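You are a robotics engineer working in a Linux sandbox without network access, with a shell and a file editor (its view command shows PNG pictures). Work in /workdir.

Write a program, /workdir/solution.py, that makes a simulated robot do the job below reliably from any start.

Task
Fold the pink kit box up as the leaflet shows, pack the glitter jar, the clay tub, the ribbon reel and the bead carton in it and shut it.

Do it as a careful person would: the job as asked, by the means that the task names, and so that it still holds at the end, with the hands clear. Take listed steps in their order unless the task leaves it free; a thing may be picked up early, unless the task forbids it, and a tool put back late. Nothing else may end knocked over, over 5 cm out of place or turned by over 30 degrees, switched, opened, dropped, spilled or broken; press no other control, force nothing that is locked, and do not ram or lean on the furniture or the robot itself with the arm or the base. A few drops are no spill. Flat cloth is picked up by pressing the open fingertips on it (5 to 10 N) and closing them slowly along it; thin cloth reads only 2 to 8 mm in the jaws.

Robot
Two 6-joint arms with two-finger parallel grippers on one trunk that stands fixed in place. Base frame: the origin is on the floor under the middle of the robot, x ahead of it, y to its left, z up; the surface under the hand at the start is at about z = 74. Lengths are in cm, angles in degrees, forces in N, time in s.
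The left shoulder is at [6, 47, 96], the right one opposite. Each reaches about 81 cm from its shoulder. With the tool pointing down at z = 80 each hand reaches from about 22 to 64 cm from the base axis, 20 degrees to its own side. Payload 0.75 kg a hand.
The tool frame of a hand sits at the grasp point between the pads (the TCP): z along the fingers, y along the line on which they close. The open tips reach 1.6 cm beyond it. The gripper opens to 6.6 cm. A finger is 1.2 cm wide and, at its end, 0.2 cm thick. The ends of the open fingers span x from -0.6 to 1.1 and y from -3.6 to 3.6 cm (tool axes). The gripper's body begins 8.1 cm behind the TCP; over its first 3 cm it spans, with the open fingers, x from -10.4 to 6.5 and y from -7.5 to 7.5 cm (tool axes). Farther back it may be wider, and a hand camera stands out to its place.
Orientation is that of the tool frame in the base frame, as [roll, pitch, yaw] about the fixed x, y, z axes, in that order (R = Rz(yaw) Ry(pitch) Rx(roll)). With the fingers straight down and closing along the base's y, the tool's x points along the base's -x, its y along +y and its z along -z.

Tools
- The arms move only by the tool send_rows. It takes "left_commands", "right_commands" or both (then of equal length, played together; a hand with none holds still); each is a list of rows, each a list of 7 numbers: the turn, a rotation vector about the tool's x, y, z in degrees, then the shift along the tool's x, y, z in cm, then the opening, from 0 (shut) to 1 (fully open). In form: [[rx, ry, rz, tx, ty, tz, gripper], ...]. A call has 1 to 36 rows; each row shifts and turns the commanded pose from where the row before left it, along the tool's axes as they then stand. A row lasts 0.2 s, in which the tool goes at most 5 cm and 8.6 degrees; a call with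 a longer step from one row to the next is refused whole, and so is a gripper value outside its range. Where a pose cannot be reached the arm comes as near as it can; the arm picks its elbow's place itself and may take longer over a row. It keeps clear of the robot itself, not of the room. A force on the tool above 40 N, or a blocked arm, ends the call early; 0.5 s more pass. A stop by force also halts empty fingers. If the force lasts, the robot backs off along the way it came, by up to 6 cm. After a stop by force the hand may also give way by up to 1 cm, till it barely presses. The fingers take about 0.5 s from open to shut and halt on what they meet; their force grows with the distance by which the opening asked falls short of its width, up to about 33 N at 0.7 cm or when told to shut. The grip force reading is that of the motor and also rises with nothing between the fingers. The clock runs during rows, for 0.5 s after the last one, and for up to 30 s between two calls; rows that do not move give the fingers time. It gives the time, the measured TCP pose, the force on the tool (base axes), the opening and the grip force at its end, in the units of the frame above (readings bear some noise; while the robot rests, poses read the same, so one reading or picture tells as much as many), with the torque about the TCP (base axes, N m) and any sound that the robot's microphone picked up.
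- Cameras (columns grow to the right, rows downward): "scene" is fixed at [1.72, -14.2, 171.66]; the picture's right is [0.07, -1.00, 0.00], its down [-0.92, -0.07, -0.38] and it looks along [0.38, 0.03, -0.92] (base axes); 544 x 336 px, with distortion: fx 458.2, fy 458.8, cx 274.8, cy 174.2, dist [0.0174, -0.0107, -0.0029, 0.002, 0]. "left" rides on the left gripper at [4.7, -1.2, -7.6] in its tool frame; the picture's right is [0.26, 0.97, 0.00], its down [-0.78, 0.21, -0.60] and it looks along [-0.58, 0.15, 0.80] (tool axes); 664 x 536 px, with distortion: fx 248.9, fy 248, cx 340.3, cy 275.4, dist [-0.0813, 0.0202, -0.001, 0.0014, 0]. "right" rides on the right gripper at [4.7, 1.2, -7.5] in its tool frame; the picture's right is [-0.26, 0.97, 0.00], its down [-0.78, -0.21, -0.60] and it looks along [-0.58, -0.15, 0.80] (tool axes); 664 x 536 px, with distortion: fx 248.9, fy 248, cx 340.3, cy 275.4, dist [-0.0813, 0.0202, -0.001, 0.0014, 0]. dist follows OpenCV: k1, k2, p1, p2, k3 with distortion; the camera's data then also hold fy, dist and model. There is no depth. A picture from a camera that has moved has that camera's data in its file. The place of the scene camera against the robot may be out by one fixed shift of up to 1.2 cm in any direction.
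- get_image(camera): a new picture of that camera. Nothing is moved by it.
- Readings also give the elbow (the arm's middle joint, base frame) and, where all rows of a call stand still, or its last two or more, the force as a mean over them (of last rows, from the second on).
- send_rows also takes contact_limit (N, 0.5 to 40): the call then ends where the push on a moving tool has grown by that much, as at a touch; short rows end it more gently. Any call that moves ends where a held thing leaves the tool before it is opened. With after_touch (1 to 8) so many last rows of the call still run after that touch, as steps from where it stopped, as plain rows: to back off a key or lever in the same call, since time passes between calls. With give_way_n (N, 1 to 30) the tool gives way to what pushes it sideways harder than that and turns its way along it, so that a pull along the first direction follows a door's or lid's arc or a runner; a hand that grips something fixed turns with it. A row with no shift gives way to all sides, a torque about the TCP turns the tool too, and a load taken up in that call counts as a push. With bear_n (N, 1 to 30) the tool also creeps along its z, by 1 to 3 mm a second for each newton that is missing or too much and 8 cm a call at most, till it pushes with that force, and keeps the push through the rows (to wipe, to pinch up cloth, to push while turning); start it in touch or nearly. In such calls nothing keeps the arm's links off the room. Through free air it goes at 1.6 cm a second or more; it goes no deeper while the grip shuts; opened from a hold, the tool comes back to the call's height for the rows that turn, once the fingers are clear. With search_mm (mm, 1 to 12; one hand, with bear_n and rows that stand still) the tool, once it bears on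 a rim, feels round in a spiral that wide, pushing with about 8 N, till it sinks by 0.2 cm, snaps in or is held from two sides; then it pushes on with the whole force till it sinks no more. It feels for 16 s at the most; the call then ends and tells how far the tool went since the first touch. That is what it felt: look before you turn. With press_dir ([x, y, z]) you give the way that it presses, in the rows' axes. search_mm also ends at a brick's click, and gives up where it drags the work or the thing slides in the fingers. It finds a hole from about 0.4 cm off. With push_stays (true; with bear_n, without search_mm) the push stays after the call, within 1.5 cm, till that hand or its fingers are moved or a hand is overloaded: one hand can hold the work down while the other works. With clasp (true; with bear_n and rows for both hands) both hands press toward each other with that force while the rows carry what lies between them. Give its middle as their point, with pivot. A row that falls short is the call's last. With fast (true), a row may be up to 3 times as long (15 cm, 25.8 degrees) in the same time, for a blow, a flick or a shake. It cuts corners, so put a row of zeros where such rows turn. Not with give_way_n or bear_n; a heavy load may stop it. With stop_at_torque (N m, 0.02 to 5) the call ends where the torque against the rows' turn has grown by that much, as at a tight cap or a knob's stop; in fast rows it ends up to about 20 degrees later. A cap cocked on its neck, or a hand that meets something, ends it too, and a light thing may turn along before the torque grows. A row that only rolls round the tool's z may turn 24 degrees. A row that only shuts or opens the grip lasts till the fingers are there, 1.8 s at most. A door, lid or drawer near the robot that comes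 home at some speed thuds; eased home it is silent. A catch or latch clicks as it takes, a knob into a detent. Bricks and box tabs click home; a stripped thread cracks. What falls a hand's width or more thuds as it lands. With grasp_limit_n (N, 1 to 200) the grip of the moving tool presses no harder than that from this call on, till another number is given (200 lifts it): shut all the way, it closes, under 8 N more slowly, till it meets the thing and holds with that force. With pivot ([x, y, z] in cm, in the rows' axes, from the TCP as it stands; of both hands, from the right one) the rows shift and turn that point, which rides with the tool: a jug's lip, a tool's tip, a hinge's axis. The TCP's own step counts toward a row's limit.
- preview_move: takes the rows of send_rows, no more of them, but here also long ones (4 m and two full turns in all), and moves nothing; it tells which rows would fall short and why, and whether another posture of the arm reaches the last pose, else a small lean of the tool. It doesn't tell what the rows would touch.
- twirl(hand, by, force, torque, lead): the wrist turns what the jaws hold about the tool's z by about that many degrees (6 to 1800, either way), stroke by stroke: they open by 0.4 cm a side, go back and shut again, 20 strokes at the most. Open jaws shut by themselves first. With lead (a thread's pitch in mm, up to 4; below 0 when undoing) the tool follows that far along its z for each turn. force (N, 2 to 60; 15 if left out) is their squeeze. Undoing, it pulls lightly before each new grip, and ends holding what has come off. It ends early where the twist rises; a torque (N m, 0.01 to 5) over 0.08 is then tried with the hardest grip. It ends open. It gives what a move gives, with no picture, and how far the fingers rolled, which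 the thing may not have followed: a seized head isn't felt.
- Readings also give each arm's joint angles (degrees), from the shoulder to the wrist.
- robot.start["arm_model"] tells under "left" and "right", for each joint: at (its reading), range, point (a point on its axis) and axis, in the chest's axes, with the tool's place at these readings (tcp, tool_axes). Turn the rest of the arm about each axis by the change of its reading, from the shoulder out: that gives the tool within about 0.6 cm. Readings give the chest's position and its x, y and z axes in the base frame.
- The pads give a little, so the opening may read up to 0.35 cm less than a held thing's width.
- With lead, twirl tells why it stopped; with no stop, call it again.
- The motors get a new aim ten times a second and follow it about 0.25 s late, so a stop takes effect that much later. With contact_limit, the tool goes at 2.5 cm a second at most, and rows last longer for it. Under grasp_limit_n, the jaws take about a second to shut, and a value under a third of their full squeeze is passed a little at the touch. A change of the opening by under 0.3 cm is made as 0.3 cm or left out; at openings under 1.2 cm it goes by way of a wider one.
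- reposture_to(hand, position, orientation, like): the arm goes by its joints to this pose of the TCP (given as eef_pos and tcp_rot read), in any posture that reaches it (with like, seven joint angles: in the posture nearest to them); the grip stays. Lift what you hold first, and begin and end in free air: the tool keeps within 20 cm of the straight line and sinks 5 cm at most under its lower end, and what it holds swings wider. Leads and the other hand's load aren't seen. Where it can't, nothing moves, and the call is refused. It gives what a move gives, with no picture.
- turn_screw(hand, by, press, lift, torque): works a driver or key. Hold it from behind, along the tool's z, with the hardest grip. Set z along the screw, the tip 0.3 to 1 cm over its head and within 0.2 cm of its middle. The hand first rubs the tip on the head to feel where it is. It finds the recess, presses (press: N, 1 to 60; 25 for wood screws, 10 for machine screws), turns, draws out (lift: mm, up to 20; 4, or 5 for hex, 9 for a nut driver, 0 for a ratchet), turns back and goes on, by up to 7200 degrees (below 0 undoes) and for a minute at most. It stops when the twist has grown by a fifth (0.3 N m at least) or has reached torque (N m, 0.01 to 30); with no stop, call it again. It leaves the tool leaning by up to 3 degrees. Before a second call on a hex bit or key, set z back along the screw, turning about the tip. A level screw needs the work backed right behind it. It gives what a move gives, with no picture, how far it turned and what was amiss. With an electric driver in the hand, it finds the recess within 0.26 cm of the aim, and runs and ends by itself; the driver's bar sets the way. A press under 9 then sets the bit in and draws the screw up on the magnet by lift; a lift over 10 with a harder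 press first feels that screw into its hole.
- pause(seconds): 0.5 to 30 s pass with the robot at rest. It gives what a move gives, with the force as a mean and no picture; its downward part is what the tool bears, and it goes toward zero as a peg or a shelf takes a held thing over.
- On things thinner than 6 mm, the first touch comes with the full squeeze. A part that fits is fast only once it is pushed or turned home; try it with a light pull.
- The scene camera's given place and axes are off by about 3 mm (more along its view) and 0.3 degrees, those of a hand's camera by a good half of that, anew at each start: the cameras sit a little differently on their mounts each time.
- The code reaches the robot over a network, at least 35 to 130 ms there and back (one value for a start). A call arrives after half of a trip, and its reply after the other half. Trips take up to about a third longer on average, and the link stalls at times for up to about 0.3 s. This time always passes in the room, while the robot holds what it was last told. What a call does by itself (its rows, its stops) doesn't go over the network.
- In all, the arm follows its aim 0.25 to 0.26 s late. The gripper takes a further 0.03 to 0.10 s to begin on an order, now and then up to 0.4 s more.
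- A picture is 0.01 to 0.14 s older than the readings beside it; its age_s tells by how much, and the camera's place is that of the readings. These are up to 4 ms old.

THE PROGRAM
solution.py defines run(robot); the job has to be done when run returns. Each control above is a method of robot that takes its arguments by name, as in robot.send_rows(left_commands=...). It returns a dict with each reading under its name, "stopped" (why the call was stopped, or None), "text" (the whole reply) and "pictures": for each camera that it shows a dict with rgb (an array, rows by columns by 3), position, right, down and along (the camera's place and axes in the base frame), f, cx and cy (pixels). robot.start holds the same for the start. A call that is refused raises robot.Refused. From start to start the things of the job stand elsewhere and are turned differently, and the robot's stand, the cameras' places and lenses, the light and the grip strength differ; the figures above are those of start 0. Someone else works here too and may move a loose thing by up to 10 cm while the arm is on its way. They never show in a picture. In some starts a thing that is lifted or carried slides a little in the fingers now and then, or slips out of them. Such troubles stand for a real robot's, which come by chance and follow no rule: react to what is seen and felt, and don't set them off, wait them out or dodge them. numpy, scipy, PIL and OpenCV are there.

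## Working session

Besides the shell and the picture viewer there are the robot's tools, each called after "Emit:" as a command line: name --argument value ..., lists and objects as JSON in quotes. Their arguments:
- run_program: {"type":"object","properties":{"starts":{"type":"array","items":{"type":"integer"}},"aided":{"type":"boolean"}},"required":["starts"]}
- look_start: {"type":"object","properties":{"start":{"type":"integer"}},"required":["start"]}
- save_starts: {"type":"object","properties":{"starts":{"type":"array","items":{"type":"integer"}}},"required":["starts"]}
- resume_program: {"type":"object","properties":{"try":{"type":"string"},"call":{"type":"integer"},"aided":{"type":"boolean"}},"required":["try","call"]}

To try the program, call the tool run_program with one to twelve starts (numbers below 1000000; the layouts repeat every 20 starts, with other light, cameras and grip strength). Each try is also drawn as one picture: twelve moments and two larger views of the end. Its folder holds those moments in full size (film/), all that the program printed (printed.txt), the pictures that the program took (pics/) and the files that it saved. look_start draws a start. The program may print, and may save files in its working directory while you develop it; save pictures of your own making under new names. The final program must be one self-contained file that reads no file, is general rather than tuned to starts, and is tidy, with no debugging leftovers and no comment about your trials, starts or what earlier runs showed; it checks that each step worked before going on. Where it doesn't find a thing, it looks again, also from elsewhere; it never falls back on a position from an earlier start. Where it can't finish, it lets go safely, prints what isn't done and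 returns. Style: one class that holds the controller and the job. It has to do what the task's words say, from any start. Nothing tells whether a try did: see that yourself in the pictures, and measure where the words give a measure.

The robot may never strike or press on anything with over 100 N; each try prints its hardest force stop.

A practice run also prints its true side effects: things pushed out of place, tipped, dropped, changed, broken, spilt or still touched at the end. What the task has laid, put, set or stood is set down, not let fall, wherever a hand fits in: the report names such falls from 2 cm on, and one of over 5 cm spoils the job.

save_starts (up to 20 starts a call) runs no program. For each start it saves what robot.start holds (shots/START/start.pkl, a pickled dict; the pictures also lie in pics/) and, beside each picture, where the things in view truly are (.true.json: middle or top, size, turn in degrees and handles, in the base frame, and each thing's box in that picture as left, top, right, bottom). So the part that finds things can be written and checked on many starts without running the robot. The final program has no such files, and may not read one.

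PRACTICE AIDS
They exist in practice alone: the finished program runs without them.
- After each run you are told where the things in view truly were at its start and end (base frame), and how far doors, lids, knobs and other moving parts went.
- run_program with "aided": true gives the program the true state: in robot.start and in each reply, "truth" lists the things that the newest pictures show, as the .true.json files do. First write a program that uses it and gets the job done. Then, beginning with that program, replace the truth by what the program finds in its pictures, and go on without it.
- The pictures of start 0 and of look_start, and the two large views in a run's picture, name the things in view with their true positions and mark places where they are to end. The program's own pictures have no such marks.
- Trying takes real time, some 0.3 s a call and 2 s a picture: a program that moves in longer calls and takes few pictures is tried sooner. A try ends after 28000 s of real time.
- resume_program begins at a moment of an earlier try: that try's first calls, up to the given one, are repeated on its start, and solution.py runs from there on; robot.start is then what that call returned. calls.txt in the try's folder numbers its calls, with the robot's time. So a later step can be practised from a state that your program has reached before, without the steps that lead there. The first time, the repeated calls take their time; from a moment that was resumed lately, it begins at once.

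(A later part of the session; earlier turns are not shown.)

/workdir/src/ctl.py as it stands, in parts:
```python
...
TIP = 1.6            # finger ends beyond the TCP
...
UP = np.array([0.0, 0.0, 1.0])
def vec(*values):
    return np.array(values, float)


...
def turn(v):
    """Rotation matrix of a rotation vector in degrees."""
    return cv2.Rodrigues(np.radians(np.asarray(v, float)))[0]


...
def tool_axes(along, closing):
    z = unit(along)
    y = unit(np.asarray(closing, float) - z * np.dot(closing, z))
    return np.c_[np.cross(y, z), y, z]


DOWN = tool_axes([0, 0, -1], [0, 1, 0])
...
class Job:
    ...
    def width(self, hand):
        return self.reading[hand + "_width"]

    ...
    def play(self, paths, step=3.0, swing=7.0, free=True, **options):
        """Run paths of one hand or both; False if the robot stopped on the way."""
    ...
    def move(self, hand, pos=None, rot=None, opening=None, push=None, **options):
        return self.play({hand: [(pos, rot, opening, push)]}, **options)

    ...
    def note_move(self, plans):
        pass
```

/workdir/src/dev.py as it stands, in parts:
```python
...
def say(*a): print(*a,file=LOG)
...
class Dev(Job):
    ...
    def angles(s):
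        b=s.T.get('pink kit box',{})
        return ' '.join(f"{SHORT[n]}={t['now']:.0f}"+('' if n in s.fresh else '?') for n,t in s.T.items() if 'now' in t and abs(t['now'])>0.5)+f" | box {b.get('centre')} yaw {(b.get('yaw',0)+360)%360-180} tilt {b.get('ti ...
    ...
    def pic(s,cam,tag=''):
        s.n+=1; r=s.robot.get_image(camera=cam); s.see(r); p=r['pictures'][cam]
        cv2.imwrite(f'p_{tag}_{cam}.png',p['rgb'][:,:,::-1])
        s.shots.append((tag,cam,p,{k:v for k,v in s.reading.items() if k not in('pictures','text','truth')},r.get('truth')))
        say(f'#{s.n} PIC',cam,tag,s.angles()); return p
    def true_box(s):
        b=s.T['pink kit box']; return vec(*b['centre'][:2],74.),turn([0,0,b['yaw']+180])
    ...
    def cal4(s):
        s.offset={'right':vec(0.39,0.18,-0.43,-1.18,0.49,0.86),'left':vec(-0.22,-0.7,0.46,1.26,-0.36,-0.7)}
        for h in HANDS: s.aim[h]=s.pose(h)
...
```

```bash
cd /workdir; ./lg 007; ./sh 007 2 0.8 b_ c_ d_
```

```text
#1 t=3.2 r at [35.26 -15.75 77.98] err [-0.24 0.15 -0.02] [0.3 0.5 -0.1] F [-0.2 -0.1 2.2] w 6.61 0.0 ||| box [35.5 -13.9 74.1] yaw 0.0 tilt 0
#2 t=4.8 r at [35.31 -16.09 75.89] err [-0.19 -0.19 -0.01] [-0.4 0.4 -0.5] F [-3.9 -4.2 17.8] w 6.52 0.1 ||| box [35.5 -13.9 74.1] yaw 0.0 tilt 0
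#3 t=6.8 r at [35.21 -22.16 75.9 ] err [-0.29 0.74 -0. ] [0.5 -0.1 0.2] F [2.9 6.2 5.5] w 6.61 0.0 ||| box [35.3 -18.5 74.1] yaw 3.0 tilt 0
#4 t=8.4 r at [35.63 -22.87 80.1 ] err [0.13 0.03 0.1 ] [0.2 -0. 0.4] F [-0.3 0.0 -3.0] w 6.61 0.1 ||| box [35.3 -18.7 74.1] yaw 3.0 tilt 0
#5 PIC right a | box [35.3 -18.7 74.1] yaw 3.0 tilt 0
#6 t=11.8 r at [35.34 -18.62 78.06] err [0.04 0.08 0.06] [0. -0.2 -0.1] F [-1.4 -1.9 1.7] w 6.61 0.1 ||| box [35.3 -18.7 74.1] yaw 3.0 tilt 0
#7 t=13.3 r at [34.93 -19.04 75.9 ] err [-0.37 -0.34 0. ] [-0.6 0.5 0.3] F [-5.2 -5.9 24.8] w 6.5 0.0 ||| box [35.3 -18.7 74.1] yaw 3.0 tilt 0
#8 t=16.1 l at [34.56 -1.83 81.86] err [0.15 -0.21 0.39] [0.1 -0. 0.1] F [-2.4 4.3 3.0] w 6.61 0.0 ||| box [35.3 -18.7 74.1] yaw 3.0 tilt 0
#9 t=17.5 l at [34.34 -1.63 77.98] err [-0.07 -0. -0.09] [0.1 -0.3 -0.2] F [-3.6 5.5 5.3] w 6.61 0.1 ||| box [35.3 -18.7 74.1] yaw 3.0 tilt 0
#10 PIC left b | box [35.3 -18.7 74.1] yaw 3.0 tilt 0
#11 t=18.6 l at [34.49 -1.64 77.95] err [0.09 -0.01 0.34] [-0.4 0.6 0.7] F [-9.4 15.5 19.5] w 6.55 0.1 ||| box [35.3 -18.7 74.1] yaw 3.0 tilt 0
#12 t=19.8 l at [34.67 -1.95 77.93] err [0.23 0.37 0.32] [-0.1 0.3 0.4] F [-9.0 16.8 20.3] w 6.55 0.0 ||| box [35.3 -18.7 74.1] yaw 3.0 tilt 0
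#13 t=20.8 l at [34.86 -2.21 77.93] err [0.39 0.52 0.33] [0.1 0.3 0.6] F [-8.2 15.5 18.1] w 6.55 0.2 ||| box [35.3 -18.7 74.1] yaw 3.0 tilt 0
#14 t=21.6 l at [35.06 -2.51 77.95] err [0.58 0.52 0.34] [0.1 0.4 0.8] F [-9.0 15.5 19.0] w 6.55 0.0 ||| box [35.3 -18.7 74.1] yaw 3.0 tilt 0
#15 t=22.4 l at [35.19 -2.73 77.95] err [0.69 0.6 0.34] [-0.2 0.4 1. ] F [-5.0 12.7 16.1] w 6.55 0.0 ||| box [35.3 -18.7 74.1] yaw 3.0 tilt 0
#16 t=23.4 l at [35.8 -2.84 77.95] err [1.28 0.88 0.35] [-0.1 -0.3 0.9] F [-5.7 17.1 18.8] w 6.58 0.1 ||| box [35.3 -18.7 74.1] yaw 3.0 tilt 0
#17 t=24.4 l at [36.16 -2.95 77.97] err [1.63 1.17 0.36] [0.1 -0.4 1.2] F [-6.1 18.0 19.3] w 6.58 0.0 ||| box [35.4 -18.9 74.1] yaw 2.0 tilt 0
#18 PIC left c | box [35.4 -18.9 74.1] yaw 2.0 tilt 0
#19 t=25.5 l at [36.34 -2.99 77.96] err [1.81 1.14 0.09] [0. -0.2 2. ] F [0.0 9.9 6.7] w 6.61 0.2 ||| box [35.4 -18.9 74.1] yaw 2.0 tilt 0
#20 t=26.4 l at [36.22 -2.98 77.95] err [1.68 1.14 -0.22] [0.3 -0.3 1.8] F [2.3 5.8 -0.8] w 6.61 0.1 ||| box [35.4 -18.9 74.1] yaw 2.0 tilt 0
#21 t=27.4 l at [35.99 -2.99 77.96] err [1.45 1.13 -0.51] [0.5 -0. 1.3] F [2.0 4.3 -2.7] w 6.61 0.0 ||| box [35.4 -18.9 74.1] yaw 2.0 tilt 0
#22 t=28.6 l at [35.7 -3.05 77.95] err [1.16 1.07 -1.01] [1. 0.1 1. ] F [3.6 3.0 -5.0] w 6.61 0.0 ||| box [35.4 -18.9 74.1] yaw 2.0 tilt 0
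#23 PIC left d | box [35.4 -18.9 74.1] yaw 2.0 tilt 0
#24 PIC right d | box [35.4 -18.9 74.1] yaw 2.0 tilt 0
```

View /workdir/v/a.png

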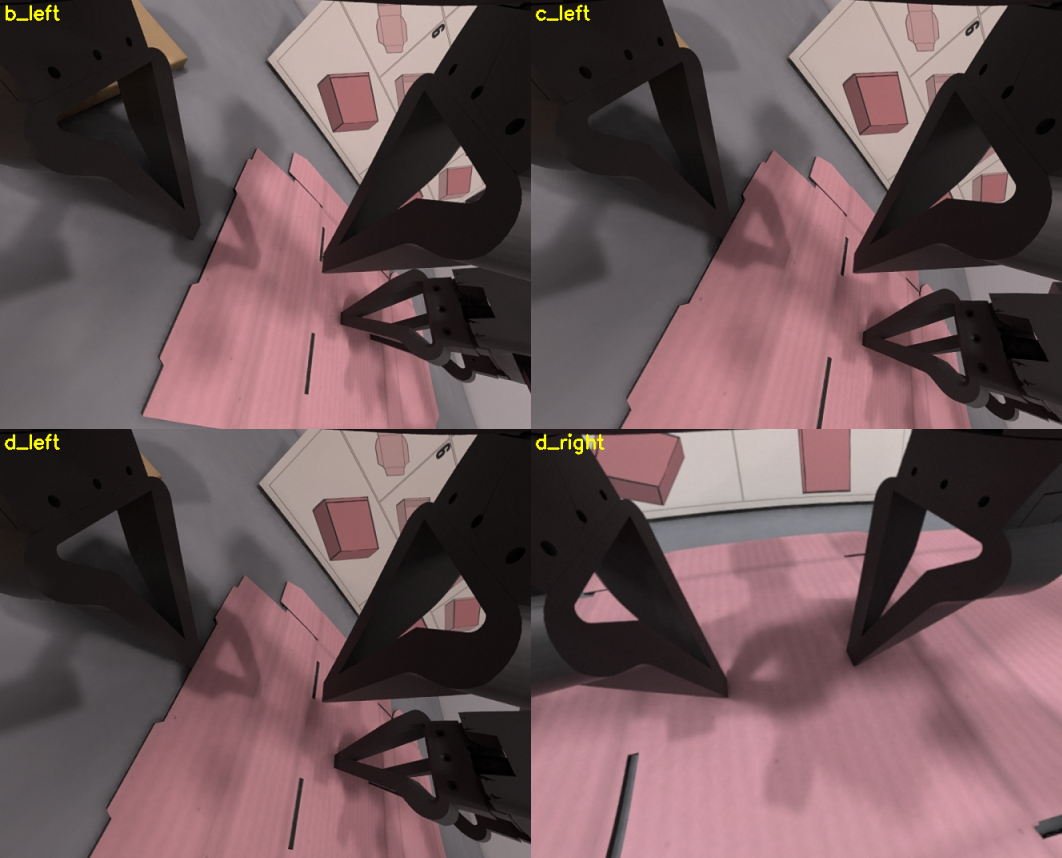

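```bash
cd /workdir; cat > e.py <<'E'
def pinch(c,h,edge,out,L,lim,amax,press=12,a0=-3,swing=3,inset=6.0,flip=1,tag=''):
    # edge: box xy of the edge point, out: outward direction, L: flap length
    o,B=c.true_box(); u=B@vec(*out,0); ax=np.cross(u,UP); e=o+B@vec(*edge,0)
    base=e-u*inset; d=inset-L
    def at(z,ang,w):
        R=turn(ax*ang)@tool_axes(-UP,u*flip)
        return base+UP*z+R@vec(0,flip*w/2,-TIP),R,w
    P=[0,0,-press]
    c.move(h,*at(3,a0,6.6)); c.move(h,*at(.8,a0,6.6),step=1)
    c.move(h,*at(.3,a0,6.6),push=P,free=False,step=.3)
    c.move(h,*at(.3,a0,inset)[:2],3.5,push=P,free=False,grasp_limit_n=lim,step=.1)
    w0=c.width(h); res=[]
    for lo,hi in zip([0]+amax[:-1],amax):
        st=[]
        for th in np.arange(lo+swing,hi+.1,swing):
            x,z=d+L*np.cos(np.radians(th)),L*np.sin(np.radians(th))
            st.append((*at(.3,np.degrees(np.arctan2(z-.3,x)),np.hypot(x,z))[:2],3.5,P))
        c.play({h:st},free=False,swing=8)
        res.append((c.angles().split('|')[0],c.width(h),c.reading[h+'_finger_force']))
    p,R=c.aim[h]
    c.move(h,p+UP*0.0,R,6.6,push=P,free=False); c.move(h,p+UP*4)
    say('TRIAL',tag,lim,press,swing,'w0',w0,res,'after',c.angles())
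def exp(c):
    c.cal4(); c.move('left',[30,25,95],DOWN); c.move('right',[25,-48,100],DOWN); c.pic('scene','s')
    for lim in (1,2,4,8):
        pinch(c,'right',(13.16,-2),(1,0),4.5,lim,[15,30,45],swing=5,flip=-1,tag='side')
    for lim in (1,2,4):
        pinch(c,'right',(10.8,-12.53),(0,-1),5.15,lim,[15,30,45],swing=5,flip=-1,inset=6.2,tag='ear')
    c.pic('right','e')
E
./mk
```

```text
(no output)
```

Emit:
run_program --starts '[4]' --aided true

```text
start 4: the program ran to its end; ended at 90 s after 67 calls; force stops 0; side effects: none; picture: runs/008_start4/film.png
truly, at the start (base frame, cm): pink kit box middle [35.5, -13.9, 74.1], turned -180.0 degrees; glitter jar middle [39.1, 19.3, 76.5], turned -94.0 degrees; pink kit box inside top [35.5, -14.1, 74.3], turned -180.0 degrees; clay tub middle [38.5, 11.3, 76.4], turned -94.0 degrees; ribbon reel middle [29.1, 20.0, 75.9], turned -94.0 degrees; bead carton middle [28.5, 12.1, 76.0], turned -94.0 degrees; kit goods board middle [33.8, 15.7, 74.4], turned -94.0 degrees; pink kit box right side middle [24.6, -14.0, 74.1], turned to 0.0 degrees (shut 90.0, open 0.0); pink kit box right front ear middle [24.5, -3.8, 74.1], turned to -0.0 degrees (shut 90.0, open 0.0); pink kit box front wall middle [35.4, -4.0, 74.1], turned to -0.0 degrees (shut 90.0, open 0.0); pink kit box inner wall middle [35.4, 1.2, 74.1], turned to 0.0 degrees (shut 90.0, open 0.0); pink kit box wall top middle [35.4, -1.4, 74.1], turned to -0.0 degrees (shut 90.0, open 0.0); pink kit box right back ear middle [24.6, -23.8, 74.1], turned to 0.0 degrees (shut 90.0, open 0.0); pink kit box back wall middle [35.5, -23.8, 74.1], turned to -0.0 degrees (shut 90.0, open 0.0); pink kit box left side middle [46.4, -13.8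, 74.1], turned to 0.0 degrees (shut 90.0, open 0.0); pink kit box left front ear middle [46.3, -3.6, 74.1], turned to -0.0 degrees (shut 90.0, open 0.0)
truly, at the end (base frame, cm): pink kit box middle [32.4, -13.7, 74.2], turned 179.0 degrees; glitter jar middle [39.1, 19.3, 76.5], turned -94.0 degrees; pink kit box inside top [32.4, -13.9, 74.3], turned 179.0 degrees; clay tub middle [38.5, 11.3, 76.4], turned -94.0 degrees; ribbon reel middle [29.1, 20.0, 75.9], turned -94.0 degrees; bead carton middle [28.5, 12.1, 76.0], turned -94.0 degrees; pink kit box left back ear middle [43.2, -23.5, 75.2], turned to 24.1 degrees (shut 90.0, open 0.0); pink kit box left side middle [43.3, -13.9, 74.2], turned to -0.0 degrees (shut 90.0, open 0.0); pink kit box back wall middle [32.3, -23.7, 74.2], turned to -0.0 degrees (shut 90.0, open 0.0); pink kit box left lid wing middle [42.1, -33.5, 74.2], turned to 0.0 degrees (shut 90.0, open 0.0); pink kit box lid middle [32.2, -33.1, 74.2], turned to 0.0 degrees (shut 90.0, open 0.0); pink kit box left front ear middle [43.4, -3.7, 74.2], turned to 0.1 degrees (shut 90.0, open 0.0); leaflet middle [65.4, -17.8, 87.3], turned -89.0 degrees; pink kit box front wall middle [32.5, -3.8, 74.2], turned to 0.0 degrees (shut 90.0, open 0.0); pink kit box right back ear middle [21.4, -23.5, 74.2], turned to 0.0 degrees (shut 90.0, open 0.0); kit goods board middle [33.8, 15.7, 74.4], turned -94.0 degrees
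truly, parts that move: pink kit box right side turns from 90 (shut) to 0 (open) degrees: 0 at the start, 0 to 0 on the way, 0 at the end; pink kit box right front ear turns from 90 (shut) to 0 (open) degrees: -0 at the start, -0 to -0 on the way, -0 at the end; pink kit box front wall turns from 90 (shut) to 0 (open) degrees: -0 at the start, -0 to 0.1 on the way, 0 at the end; pink kit box inner wall turns from 90 (shut) to 0 (open) degrees: 0 at the start, 0 to 0 on the way, -0 at the end; pink kit box wall top turns from 90 (shut) to 0 (open) degrees: -0 at the start, -0 to -0 on the way, -0 at the end; pink kit box right back ear turns from 90 (shut) to 0 (open) degrees: 0 at the start, 0 to 0 on the way, 0 at the end; pink kit box back wall turns from 90 (shut) to 0 (open) degrees: -0 at the start, -0 to -0 on the way, -0 at the end; pink kit box left side turns from 90 (shut) to 0 (open) degrees: 0 at the start, -0.1 to 1 on the way, -0 at the end
```

```bash
cd /workdir; ./lg 008 | grep TRIAL
```

```text
TRIAL side 1 12 5 w0 5.66 [('LS=1 ' 4.23 1.1) ('LS=1 ' 3.44 0.1) ('LS=1 ' 3.42 0.1)] after LS=1 | box [34.6 -14.1 74.2] yaw 0.0 tilt 0
TRIAL side 2 12 5 w0 5.6 [(' ' 4.23 0.3) (' ' 3.33 0.0) (' ' 3.56 0.1)] after | box [33.6 -14.3 74.2] yaw 0.0 tilt 0
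TRIAL side 4 12 5 w0 5.82 [('LS=1 ' 3.81 0.1) ('LS=1 ' 3.47 0.1) ('LS=1 ' 3.44 0.1)] after LS=1 | box [32.6 -14.4 74.2] yaw -1.0 tilt 0
TRIAL side 8 12 5 w0 5.71 [(' ' 4.4 0.0) (' ' 3.47 0.0) (' ' 3.44 0.1)] after | box [31.8 -14.6 74.2] yaw -2.0 tilt 0
TRIAL ear 1 12 5 w0 5.8 [('LBE=14 ' 5.74 2.0) ('LBE=27 ' 5.4 8.9) ('LBE=38 ' 5.12 8.6)] after LBE=15 | box [32.0 -14.4 74.2] yaw -2.0 tilt 0
TRIAL ear 2 12 5 w0 6.41 [('LBE=24 ' 5.8 12.5) ('LBE=38 ' 5.35 7.8) ('LBE=48 ' 4.87 8.4)] after LBE=22 | box [32.2 -14.2 74.2] yaw -1.0 tilt 0
TRIAL ear 4 12 5 w0 6.36 [('LBE=27 ' 5.57 3.0) ('LBE=40 ' 5.12 7.0) ('LBE=52 ' 4.76 11.8)] after LBE=24 | box [32.4 -13.7 74.2] yaw -1.0 tilt 0
```

```bash
cd /workdir; cat > e.py <<'E'
def exp(c):
    c.cal4(); c.move('left',[30,25,95],DOWN); c.move('right',[25,-48,100],DOWN); c.pic('scene','s')
    o,B=c.true_box(); W=lambda *p:o+B@vec(*p)
    # left pins
    R=tool_axes([.2,-.5,-.85],[1,.4,0]); R=tool_axes(R[:,2],np.cross(R[:,2],UP)*-1)
    tip=W(-1,5,.3)
    c.move('left',tip-R[:,2]*TIP+[0,0,4],R,3.0); c.move('left',tip-R[:,2]*TIP+[0,0,1.0],step=1)
    c.move('left',tip-R[:,2]*TIP+[0,0,.2],push=[0,0,-14],step=.3,free=False)
    h='right'; y=-4
    R=B@turn([0,7,0])@tool_axes([0,0,-1],[-1,0,0])
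    def at(x,z): return W(x,y,z)+R@vec(0,3.3,-TIP)
    for N in (4,8,12):
        o,B=c.true_box()
        c.move(h,at(14,4),R,6.6); c.move(h,at(13.7,.5),step=1); c.move(h,at(13.5,0.03),push=[0,0,-1],step=.2,free=False)
        c.move(h,at(13.16,0.03),push=B@[-N,0,0],step=.1,free=False)
        for lo,hi in ((0,10),(10,25),(25,45)):
            st=[]
            for th in np.radians(np.arange(lo+5,hi+1,5)):
                st.append((at(8.65+4.5*np.cos(th),.1+4.5*np.sin(th)),None,None,B@vec(-N*np.cos(th),0,-N*np.sin(th)+2)))
            c.play({h:st},free=False)
        c.pic('left',f'n{N}')
        ok=c.T['left side']['now']>30
        c.move(h,at(14.5,3.5),free=False); say('TRIAL',N,c.angles())
        if ok: break
    if not ok: return
    for top in (60,90,110,130,150,170):
        o,B=c.true_box(); a0=c.T['left side']['now']
        def arc(a):
            t=np.radians(a)
            return at(8.65+4.5*np.cos(t)+.15*np.sin(t),.15+4.5*np.sin(t)-1.0) if a<=90 else at(8.65+3.5*np.cos(t)+.15*np.sin(t),.15+3.5*np.sin(t)-.15*np.cos(t))
        c.move(h,arc(min(a0-12,80))+B@[.5,0,0],step=1)
        c.play({h:[(arc(a),) for a in np.arange(a0-12,top,6)]+[(arc(top),)]},free=False); c.move(h,free=False)
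        a1=c.T['left side']['now']; c.pic('left',f't{top}')
        c.play({h:[(arc(a),) for a in np.arange(top,max(20,top*.45-10),-10)]},free=False); c.move(h,free=False)
        say('TRIAL',top,a1,c.angles())
    c.reading=c.robot.pause(seconds=20); c.note_move({h:0})
E
./mk
```

```text
(no output)
```

Emit:
run_program --starts '[4]' --aided true

```text
start 4: the program ran to its end; ended at 42 s after 33 calls; force stops 0; side effects: kit box is still touched; picture: runs/009_start4/film.png
truly, at the start (base frame, cm): pink kit box middle [35.5, -13.9, 74.1], turned -180.0 degrees; glitter jar middle [39.1, 19.3, 76.5], turned -94.0 degrees; pink kit box inside top [35.5, -14.1, 74.3], turned -180.0 degrees; clay tub middle [38.5, 11.3, 76.4], turned -94.0 degrees; ribbon reel middle [29.1, 20.0, 75.9], turned -94.0 degrees; bead carton middle [28.5, 12.1, 76.0], turned -94.0 degrees; kit goods board middle [33.8, 15.7, 74.4], turned -94.0 degrees; pink kit box right side middle [24.6, -14.0, 74.1], turned to 0.0 degrees (shut 90.0, open 0.0); pink kit box right front ear middle [24.5, -3.8, 74.1], turned to -0.0 degrees (shut 90.0, open 0.0); pink kit box front wall middle [35.4, -4.0, 74.1], turned to -0.0 degrees (shut 90.0, open 0.0); pink kit box inner wall middle [35.4, 1.2, 74.1], turned to 0.0 degrees (shut 90.0, open 0.0); pink kit box wall top middle [35.4, -1.4, 74.1], turned to -0.0 degrees (shut 90.0, open 0.0); pink kit box right back ear middle [24.6, -23.8, 74.1], turned to 0.0 degrees (shut 90.0, open 0.0); pink kit box back wall middle [35.5, -23.8, 74.1], turned to -0.0 degrees (shut 90.0, open 0.0); pink kit box left side middle [46.4, -13.8, 74.1], turned to 0.0 degrees (shut 90.0, open 0.0); pink kit box left front ear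 middle [46.3, -3.6, 74.1], turned to -0.0 degrees (shut 90.0, open 0.0)
truly, at the end (base frame, cm): pink kit box middle [33.7, -14.3, 74.1], turned 173.0 degrees; glitter jar middle [39.1, 19.3, 76.5], turned -94.0 degrees; pink kit box inside top [33.7, -14.5, 74.3], turned 173.0 degrees; clay tub middle [38.5, 11.3, 76.4], turned -94.0 degrees; ribbon reel middle [29.1, 20.0, 75.9], turned -94.0 degrees; bead carton middle [28.5, 12.1, 76.0], turned -94.0 degrees; pink kit box front wall middle [34.9, -4.5, 74.2], turned to 0.0 degrees (shut 90.0, open 0.0); pink kit box left side middle [44.6, -15.7, 74.1], turned to -0.0 degrees (shut 90.0, open 0.0); pink kit box wall top middle [35.3, -1.9, 74.2], turned to -0.0 degrees (shut 90.0, open 0.0); pink kit box left back ear middle [43.4, -25.4, 74.2], turned to 0.0 degrees (shut 90.0, open 0.0); pink kit box inner wall middle [35.6, 0.6, 74.2], turned to -0.0 degrees (shut 90.0, open 0.0); pink kit box right front ear middle [24.1, -2.9, 74.2], turned to 0.0 degrees (shut 90.0, open 0.0); pink kit box right side middle [22.9, -13.0, 74.2], turned to 0.0 degrees (shut 90.0, open 0.0); pink kit box left front ear middle [45.8, -5.6, 74.2], turned to 0.0 degrees (shut 90.0, open 0.0); pink kit box back wall middle [32.5, -24.2, 74.1], turned to -0.0 degrees (shut 90.0, open 0.0); pink kit box left lid wing middle [41.2, -35.0, 74.2], turned to 0.0 degrees (shut 90.0, open 0.0)
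truly, parts that move: pink kit box right side turns from 90 (shut) to 0 (open) degrees: 0 at the start, 0 to 0 on the way, 0 at the end; pink kit box right front ear turns from 90 (shut) to 0 (open) degrees: -0 at the start, -0 to -0 on the way, 0 at the end; pink kit box front wall turns from 90 (shut) to 0 (open) degrees: -0 at the start, -0 to -0 on the way, 0 at the end; pink kit box inner wall turns from 90 (shut) to 0 (open) degrees: 0 at the start, 0 to 0 on the way, -0 at the end; pink kit box wall top turns from 90 (shut) to 0 (open) degrees: -0 at the start, -0 to -0 on the way, -0 at the end; pink kit box right back ear turns from 90 (shut) to 0 (open) degrees: 0 at the start, 0 to 0 on the way, 0 at the end; pink kit box back wall turns from 90 (shut) to 0 (open) degrees: -0 at the start, -0 to -0 on the way, -0 at the end; pink kit box left side turns from 90 (shut) to 0 (open) degrees: 0 at the start, 0 to 7.9 on the way, -0 at the end
```

```bash
cd /workdir; ./lg 009 4 | sed 's/w 6.* ||/||/; s/tilt 0//'; ./sh 009 3 0.7 n t90 t150 t170
```

```text
#4 t=8.3 l at [34.33 -7.88 79.43] err [0.15 0.22 -0.22] [0.6 -0. -0. ] F [-2.5 5.3 2.3] w 3.0 0.1 ||| box [35.5 -13.9 74.1] yaw 0.0 
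#5 t=9.4 l at [34.27 -8.24 76.57] err [0.08 -0.14 -0.08] [-0. 0.2 0.2] F [-2.3 4.8 2.5] w 3.0 0.0 ||| box [35.5 -13.9 74.1] yaw 0.0 
#6 t=10.6 l at [34.19 -8.14 76.32] err [0.01 -0.04 0.47] [0.1 -0.2 -0.1] F [2.5 -2.9 17.7] w 3.0 0.1 ||| box [35.5 -13.9 74.1] yaw 0.0 
#7 t=14.2 r at [46.18 -17.57 79.68] err [-0.24 0.33 -0.31] [-0.3 0.2 0.1] F [-5.8 -3.9 0.0] ||| box [35.5 -13.9 74.1] yaw 0.0 
#8 t=15.6 r at [46.14 -17.76 76.57] err [0.02 0.14 0.08] [-0.2 -0.1 0.7] F [0.5 1.3 1.3] ||| box [35.5 -13.9 74.1] yaw 0.0 
#9 t=16.8 r at [45.97 -17.84 76. ] err [0.05 0.06 -0.02] [-0.2 -0.1 0.2] F [0.6 0.0 5.4] ||| box [35.5 -13.9 74.1] yaw 0.0 
#10 t=18.2 r at [45.55 -17.69 76.06] err [-0.03 0.21 0.04] [0.3 0.3 -0.6] F [10.7 1.4 0.0] ||| box [35.5 -13.9 74.1] yaw 0.0 
#11 t=19.2 r at [45.21 -18.07 76.4 ] err [-0.29 -0.17 -0.47] [-0.1 1. -0.7] F [12.5 2.2 -4.5] ||LS=4 | box [35.2 -14.0 74.1] yaw -1.0 
#12 t=20.4 r at [43.6 -17.04 77.25] err [-1.55 0.86 -0.74] [-0.4 2.1 0.6] F [5.8 5.3 -2.0] ||| box [35.1 -14.0 74.1] yaw -2.0 
#13 t=21.8 r at [43.13 -17.38 78.44] err [-1.12 0.52 -0.83] [-0.4 1.9 0. ] F [5.8 5.0 -2.5] ||| box [35.1 -14.0 74.1] yaw -2.0 
#14 PIC left n4 | box [35.1 -14.0 74.1] yaw -2.0 
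#15 t=22.9 r at [46.75 -17.71 79.45] err [-0.17 0.19 -0.04] [-0.2 0.2 0.2] F [-4.3 -3.0 0.5] ||| box [35.1 -14.0 74.1] yaw -2.0 
TRIAL 4 | box [35.1 -14.0 74.1] yaw -2.0 
#16 t=23.6 r at [45.72 -18.43 79.31] err [-0.15 0.06 -0.68] [-0.6 0.4 0. ] F [6.1 3.9 -1.4] ||| box [35.1 -14.0 74.1] yaw -2.0 
#17 t=25.0 r at [45.51 -18.47 76.82] err [-0.07 0. 0.33] [0.1 -0.3 0.4] F [1.7 0.2 1.6] ||| box [35.1 -14.0 74.1] yaw -2.0 
#18 t=26.2 r at [45.38 -18.47 76. ] err [0. -0. -0.02] [-0.2 -0.1 -0.2] F [-1.8 -1.3 7.0] ||| box [35.1 -14.0 74.1] yaw -2.0 
#19 t=27.6 r at [44.92 -18.37 76.09] err [-0.11 0.09 0.07] [0.6 1.2 -1.7] F [15.1 -1.3 -2.3] ||| box [35.0 -14.1 74.1] yaw -2.0 
#20 t=28.6 r at [44.47 -18.71 76.78] err [-0.48 -0.26 -0.1 ] [0.2 1.9 -1.9] F [15.0 -1.7 -4.3] ||LS=8 | box [34.7 -14.2 74.1] yaw -3.0 
#21 t=29.8 r at [41.75 -16.43 77.44] err [-2.86 2.01 -0.55] [0.1 3.6 1.3] F [4.5 4.5 -3.6] ||| box [34.6 -14.2 74.1] yaw -4.0 
#22 t=31.2 r at [41.56 -16.98 78.66] err [-2.14 1.43 -0.62] [0.2 3.1 1.2] F [4.7 4.1 -3.1] ||| box [34.6 -14.2 74.1] yaw -4.0 
#23 PIC left n8 | box [34.6 -14.2 74.1] yaw -4.0 
#24 t=32.1 r at [46.13 -18.51 79.52] err [-0.24 -0. 0.03] [-0.2 0.2 0.2] F [-5.5 -3.4 1.4] ||| box [34.6 -14.2 74.1] yaw -4.0 
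TRIAL 8 | box [34.6 -14.2 74.1] yaw -4.0 
#25 t=32.9 r at [45.17 -18.93 80.1 ] err [-0.04 0.24 0.11] [-0.3 -0.1 0.5] F [5.8 4.0 -1.6] ||| box [34.6 -14.2 74.1] yaw -4.0 
#26 t=34.2 r at [44.94 -19.13 76.48] err [0.03 0.01 -0.01] [-0.2 -0.1 0.1] F [0.3 0.5 1.7] ||| box [34.6 -14.2 74.1] yaw -4.0 
#27 t=35.4 r at [44.81 -19.21 75.98] err [0.1 -0.08 -0.04] [-0.1 -0.2 -0. ] F [1.6 0.2 7.4] ||| box [34.6 -14.2 74.1] yaw -4.0 
#28 t=36.8 r at [43.77 -19.23 76.18] err [-0.6 -0.12 0.16] [1.1 2.4 -3.5] F [16.4 -3.9 -2.0] ||| box [34.1 -14.3 74.1] yaw -6.0 
#29 t=37.8 r at [43.56 -19.32 76.78] err [-0.73 -0.22 -0.09] [0.8 3. -3.7] F [16.8 -3.7 -5.3] ||LS=8 | box [34.0 -14.3 74.1] yaw -6.0 
#30 t=39.0 r at [39.65 -16.33 77.29] err [-4.28 2.75 -0.71] [0.6 5.6 1.7] F [4.4 4.5 -2.2] ||| box [33.7 -14.3 74.1] yaw -7.0 
#31 t=40.4 r at [39.65 -17.2 78.39] err [-3.39 1.82 -0.88] [0.2 4.8 1.1] F [5.0 4.0 -2.8] ||| box [33.7 -14.3 74.1] yaw -7.0 
#32 PIC left n12 | box [33.7 -14.3 74.1] yaw -7.0 
#33 t=41.6 r at [45.79 -19.12 79.55] err [0.09 0.09 0.06] [0.1 0.2 -0.2] F [-4.6 -4.8 1.4] ||| box [33.7 -14.3 74.1] yaw -7.0 
TRIAL 12 | box [33.7 -14.3 74.1] yaw -7.0 
```

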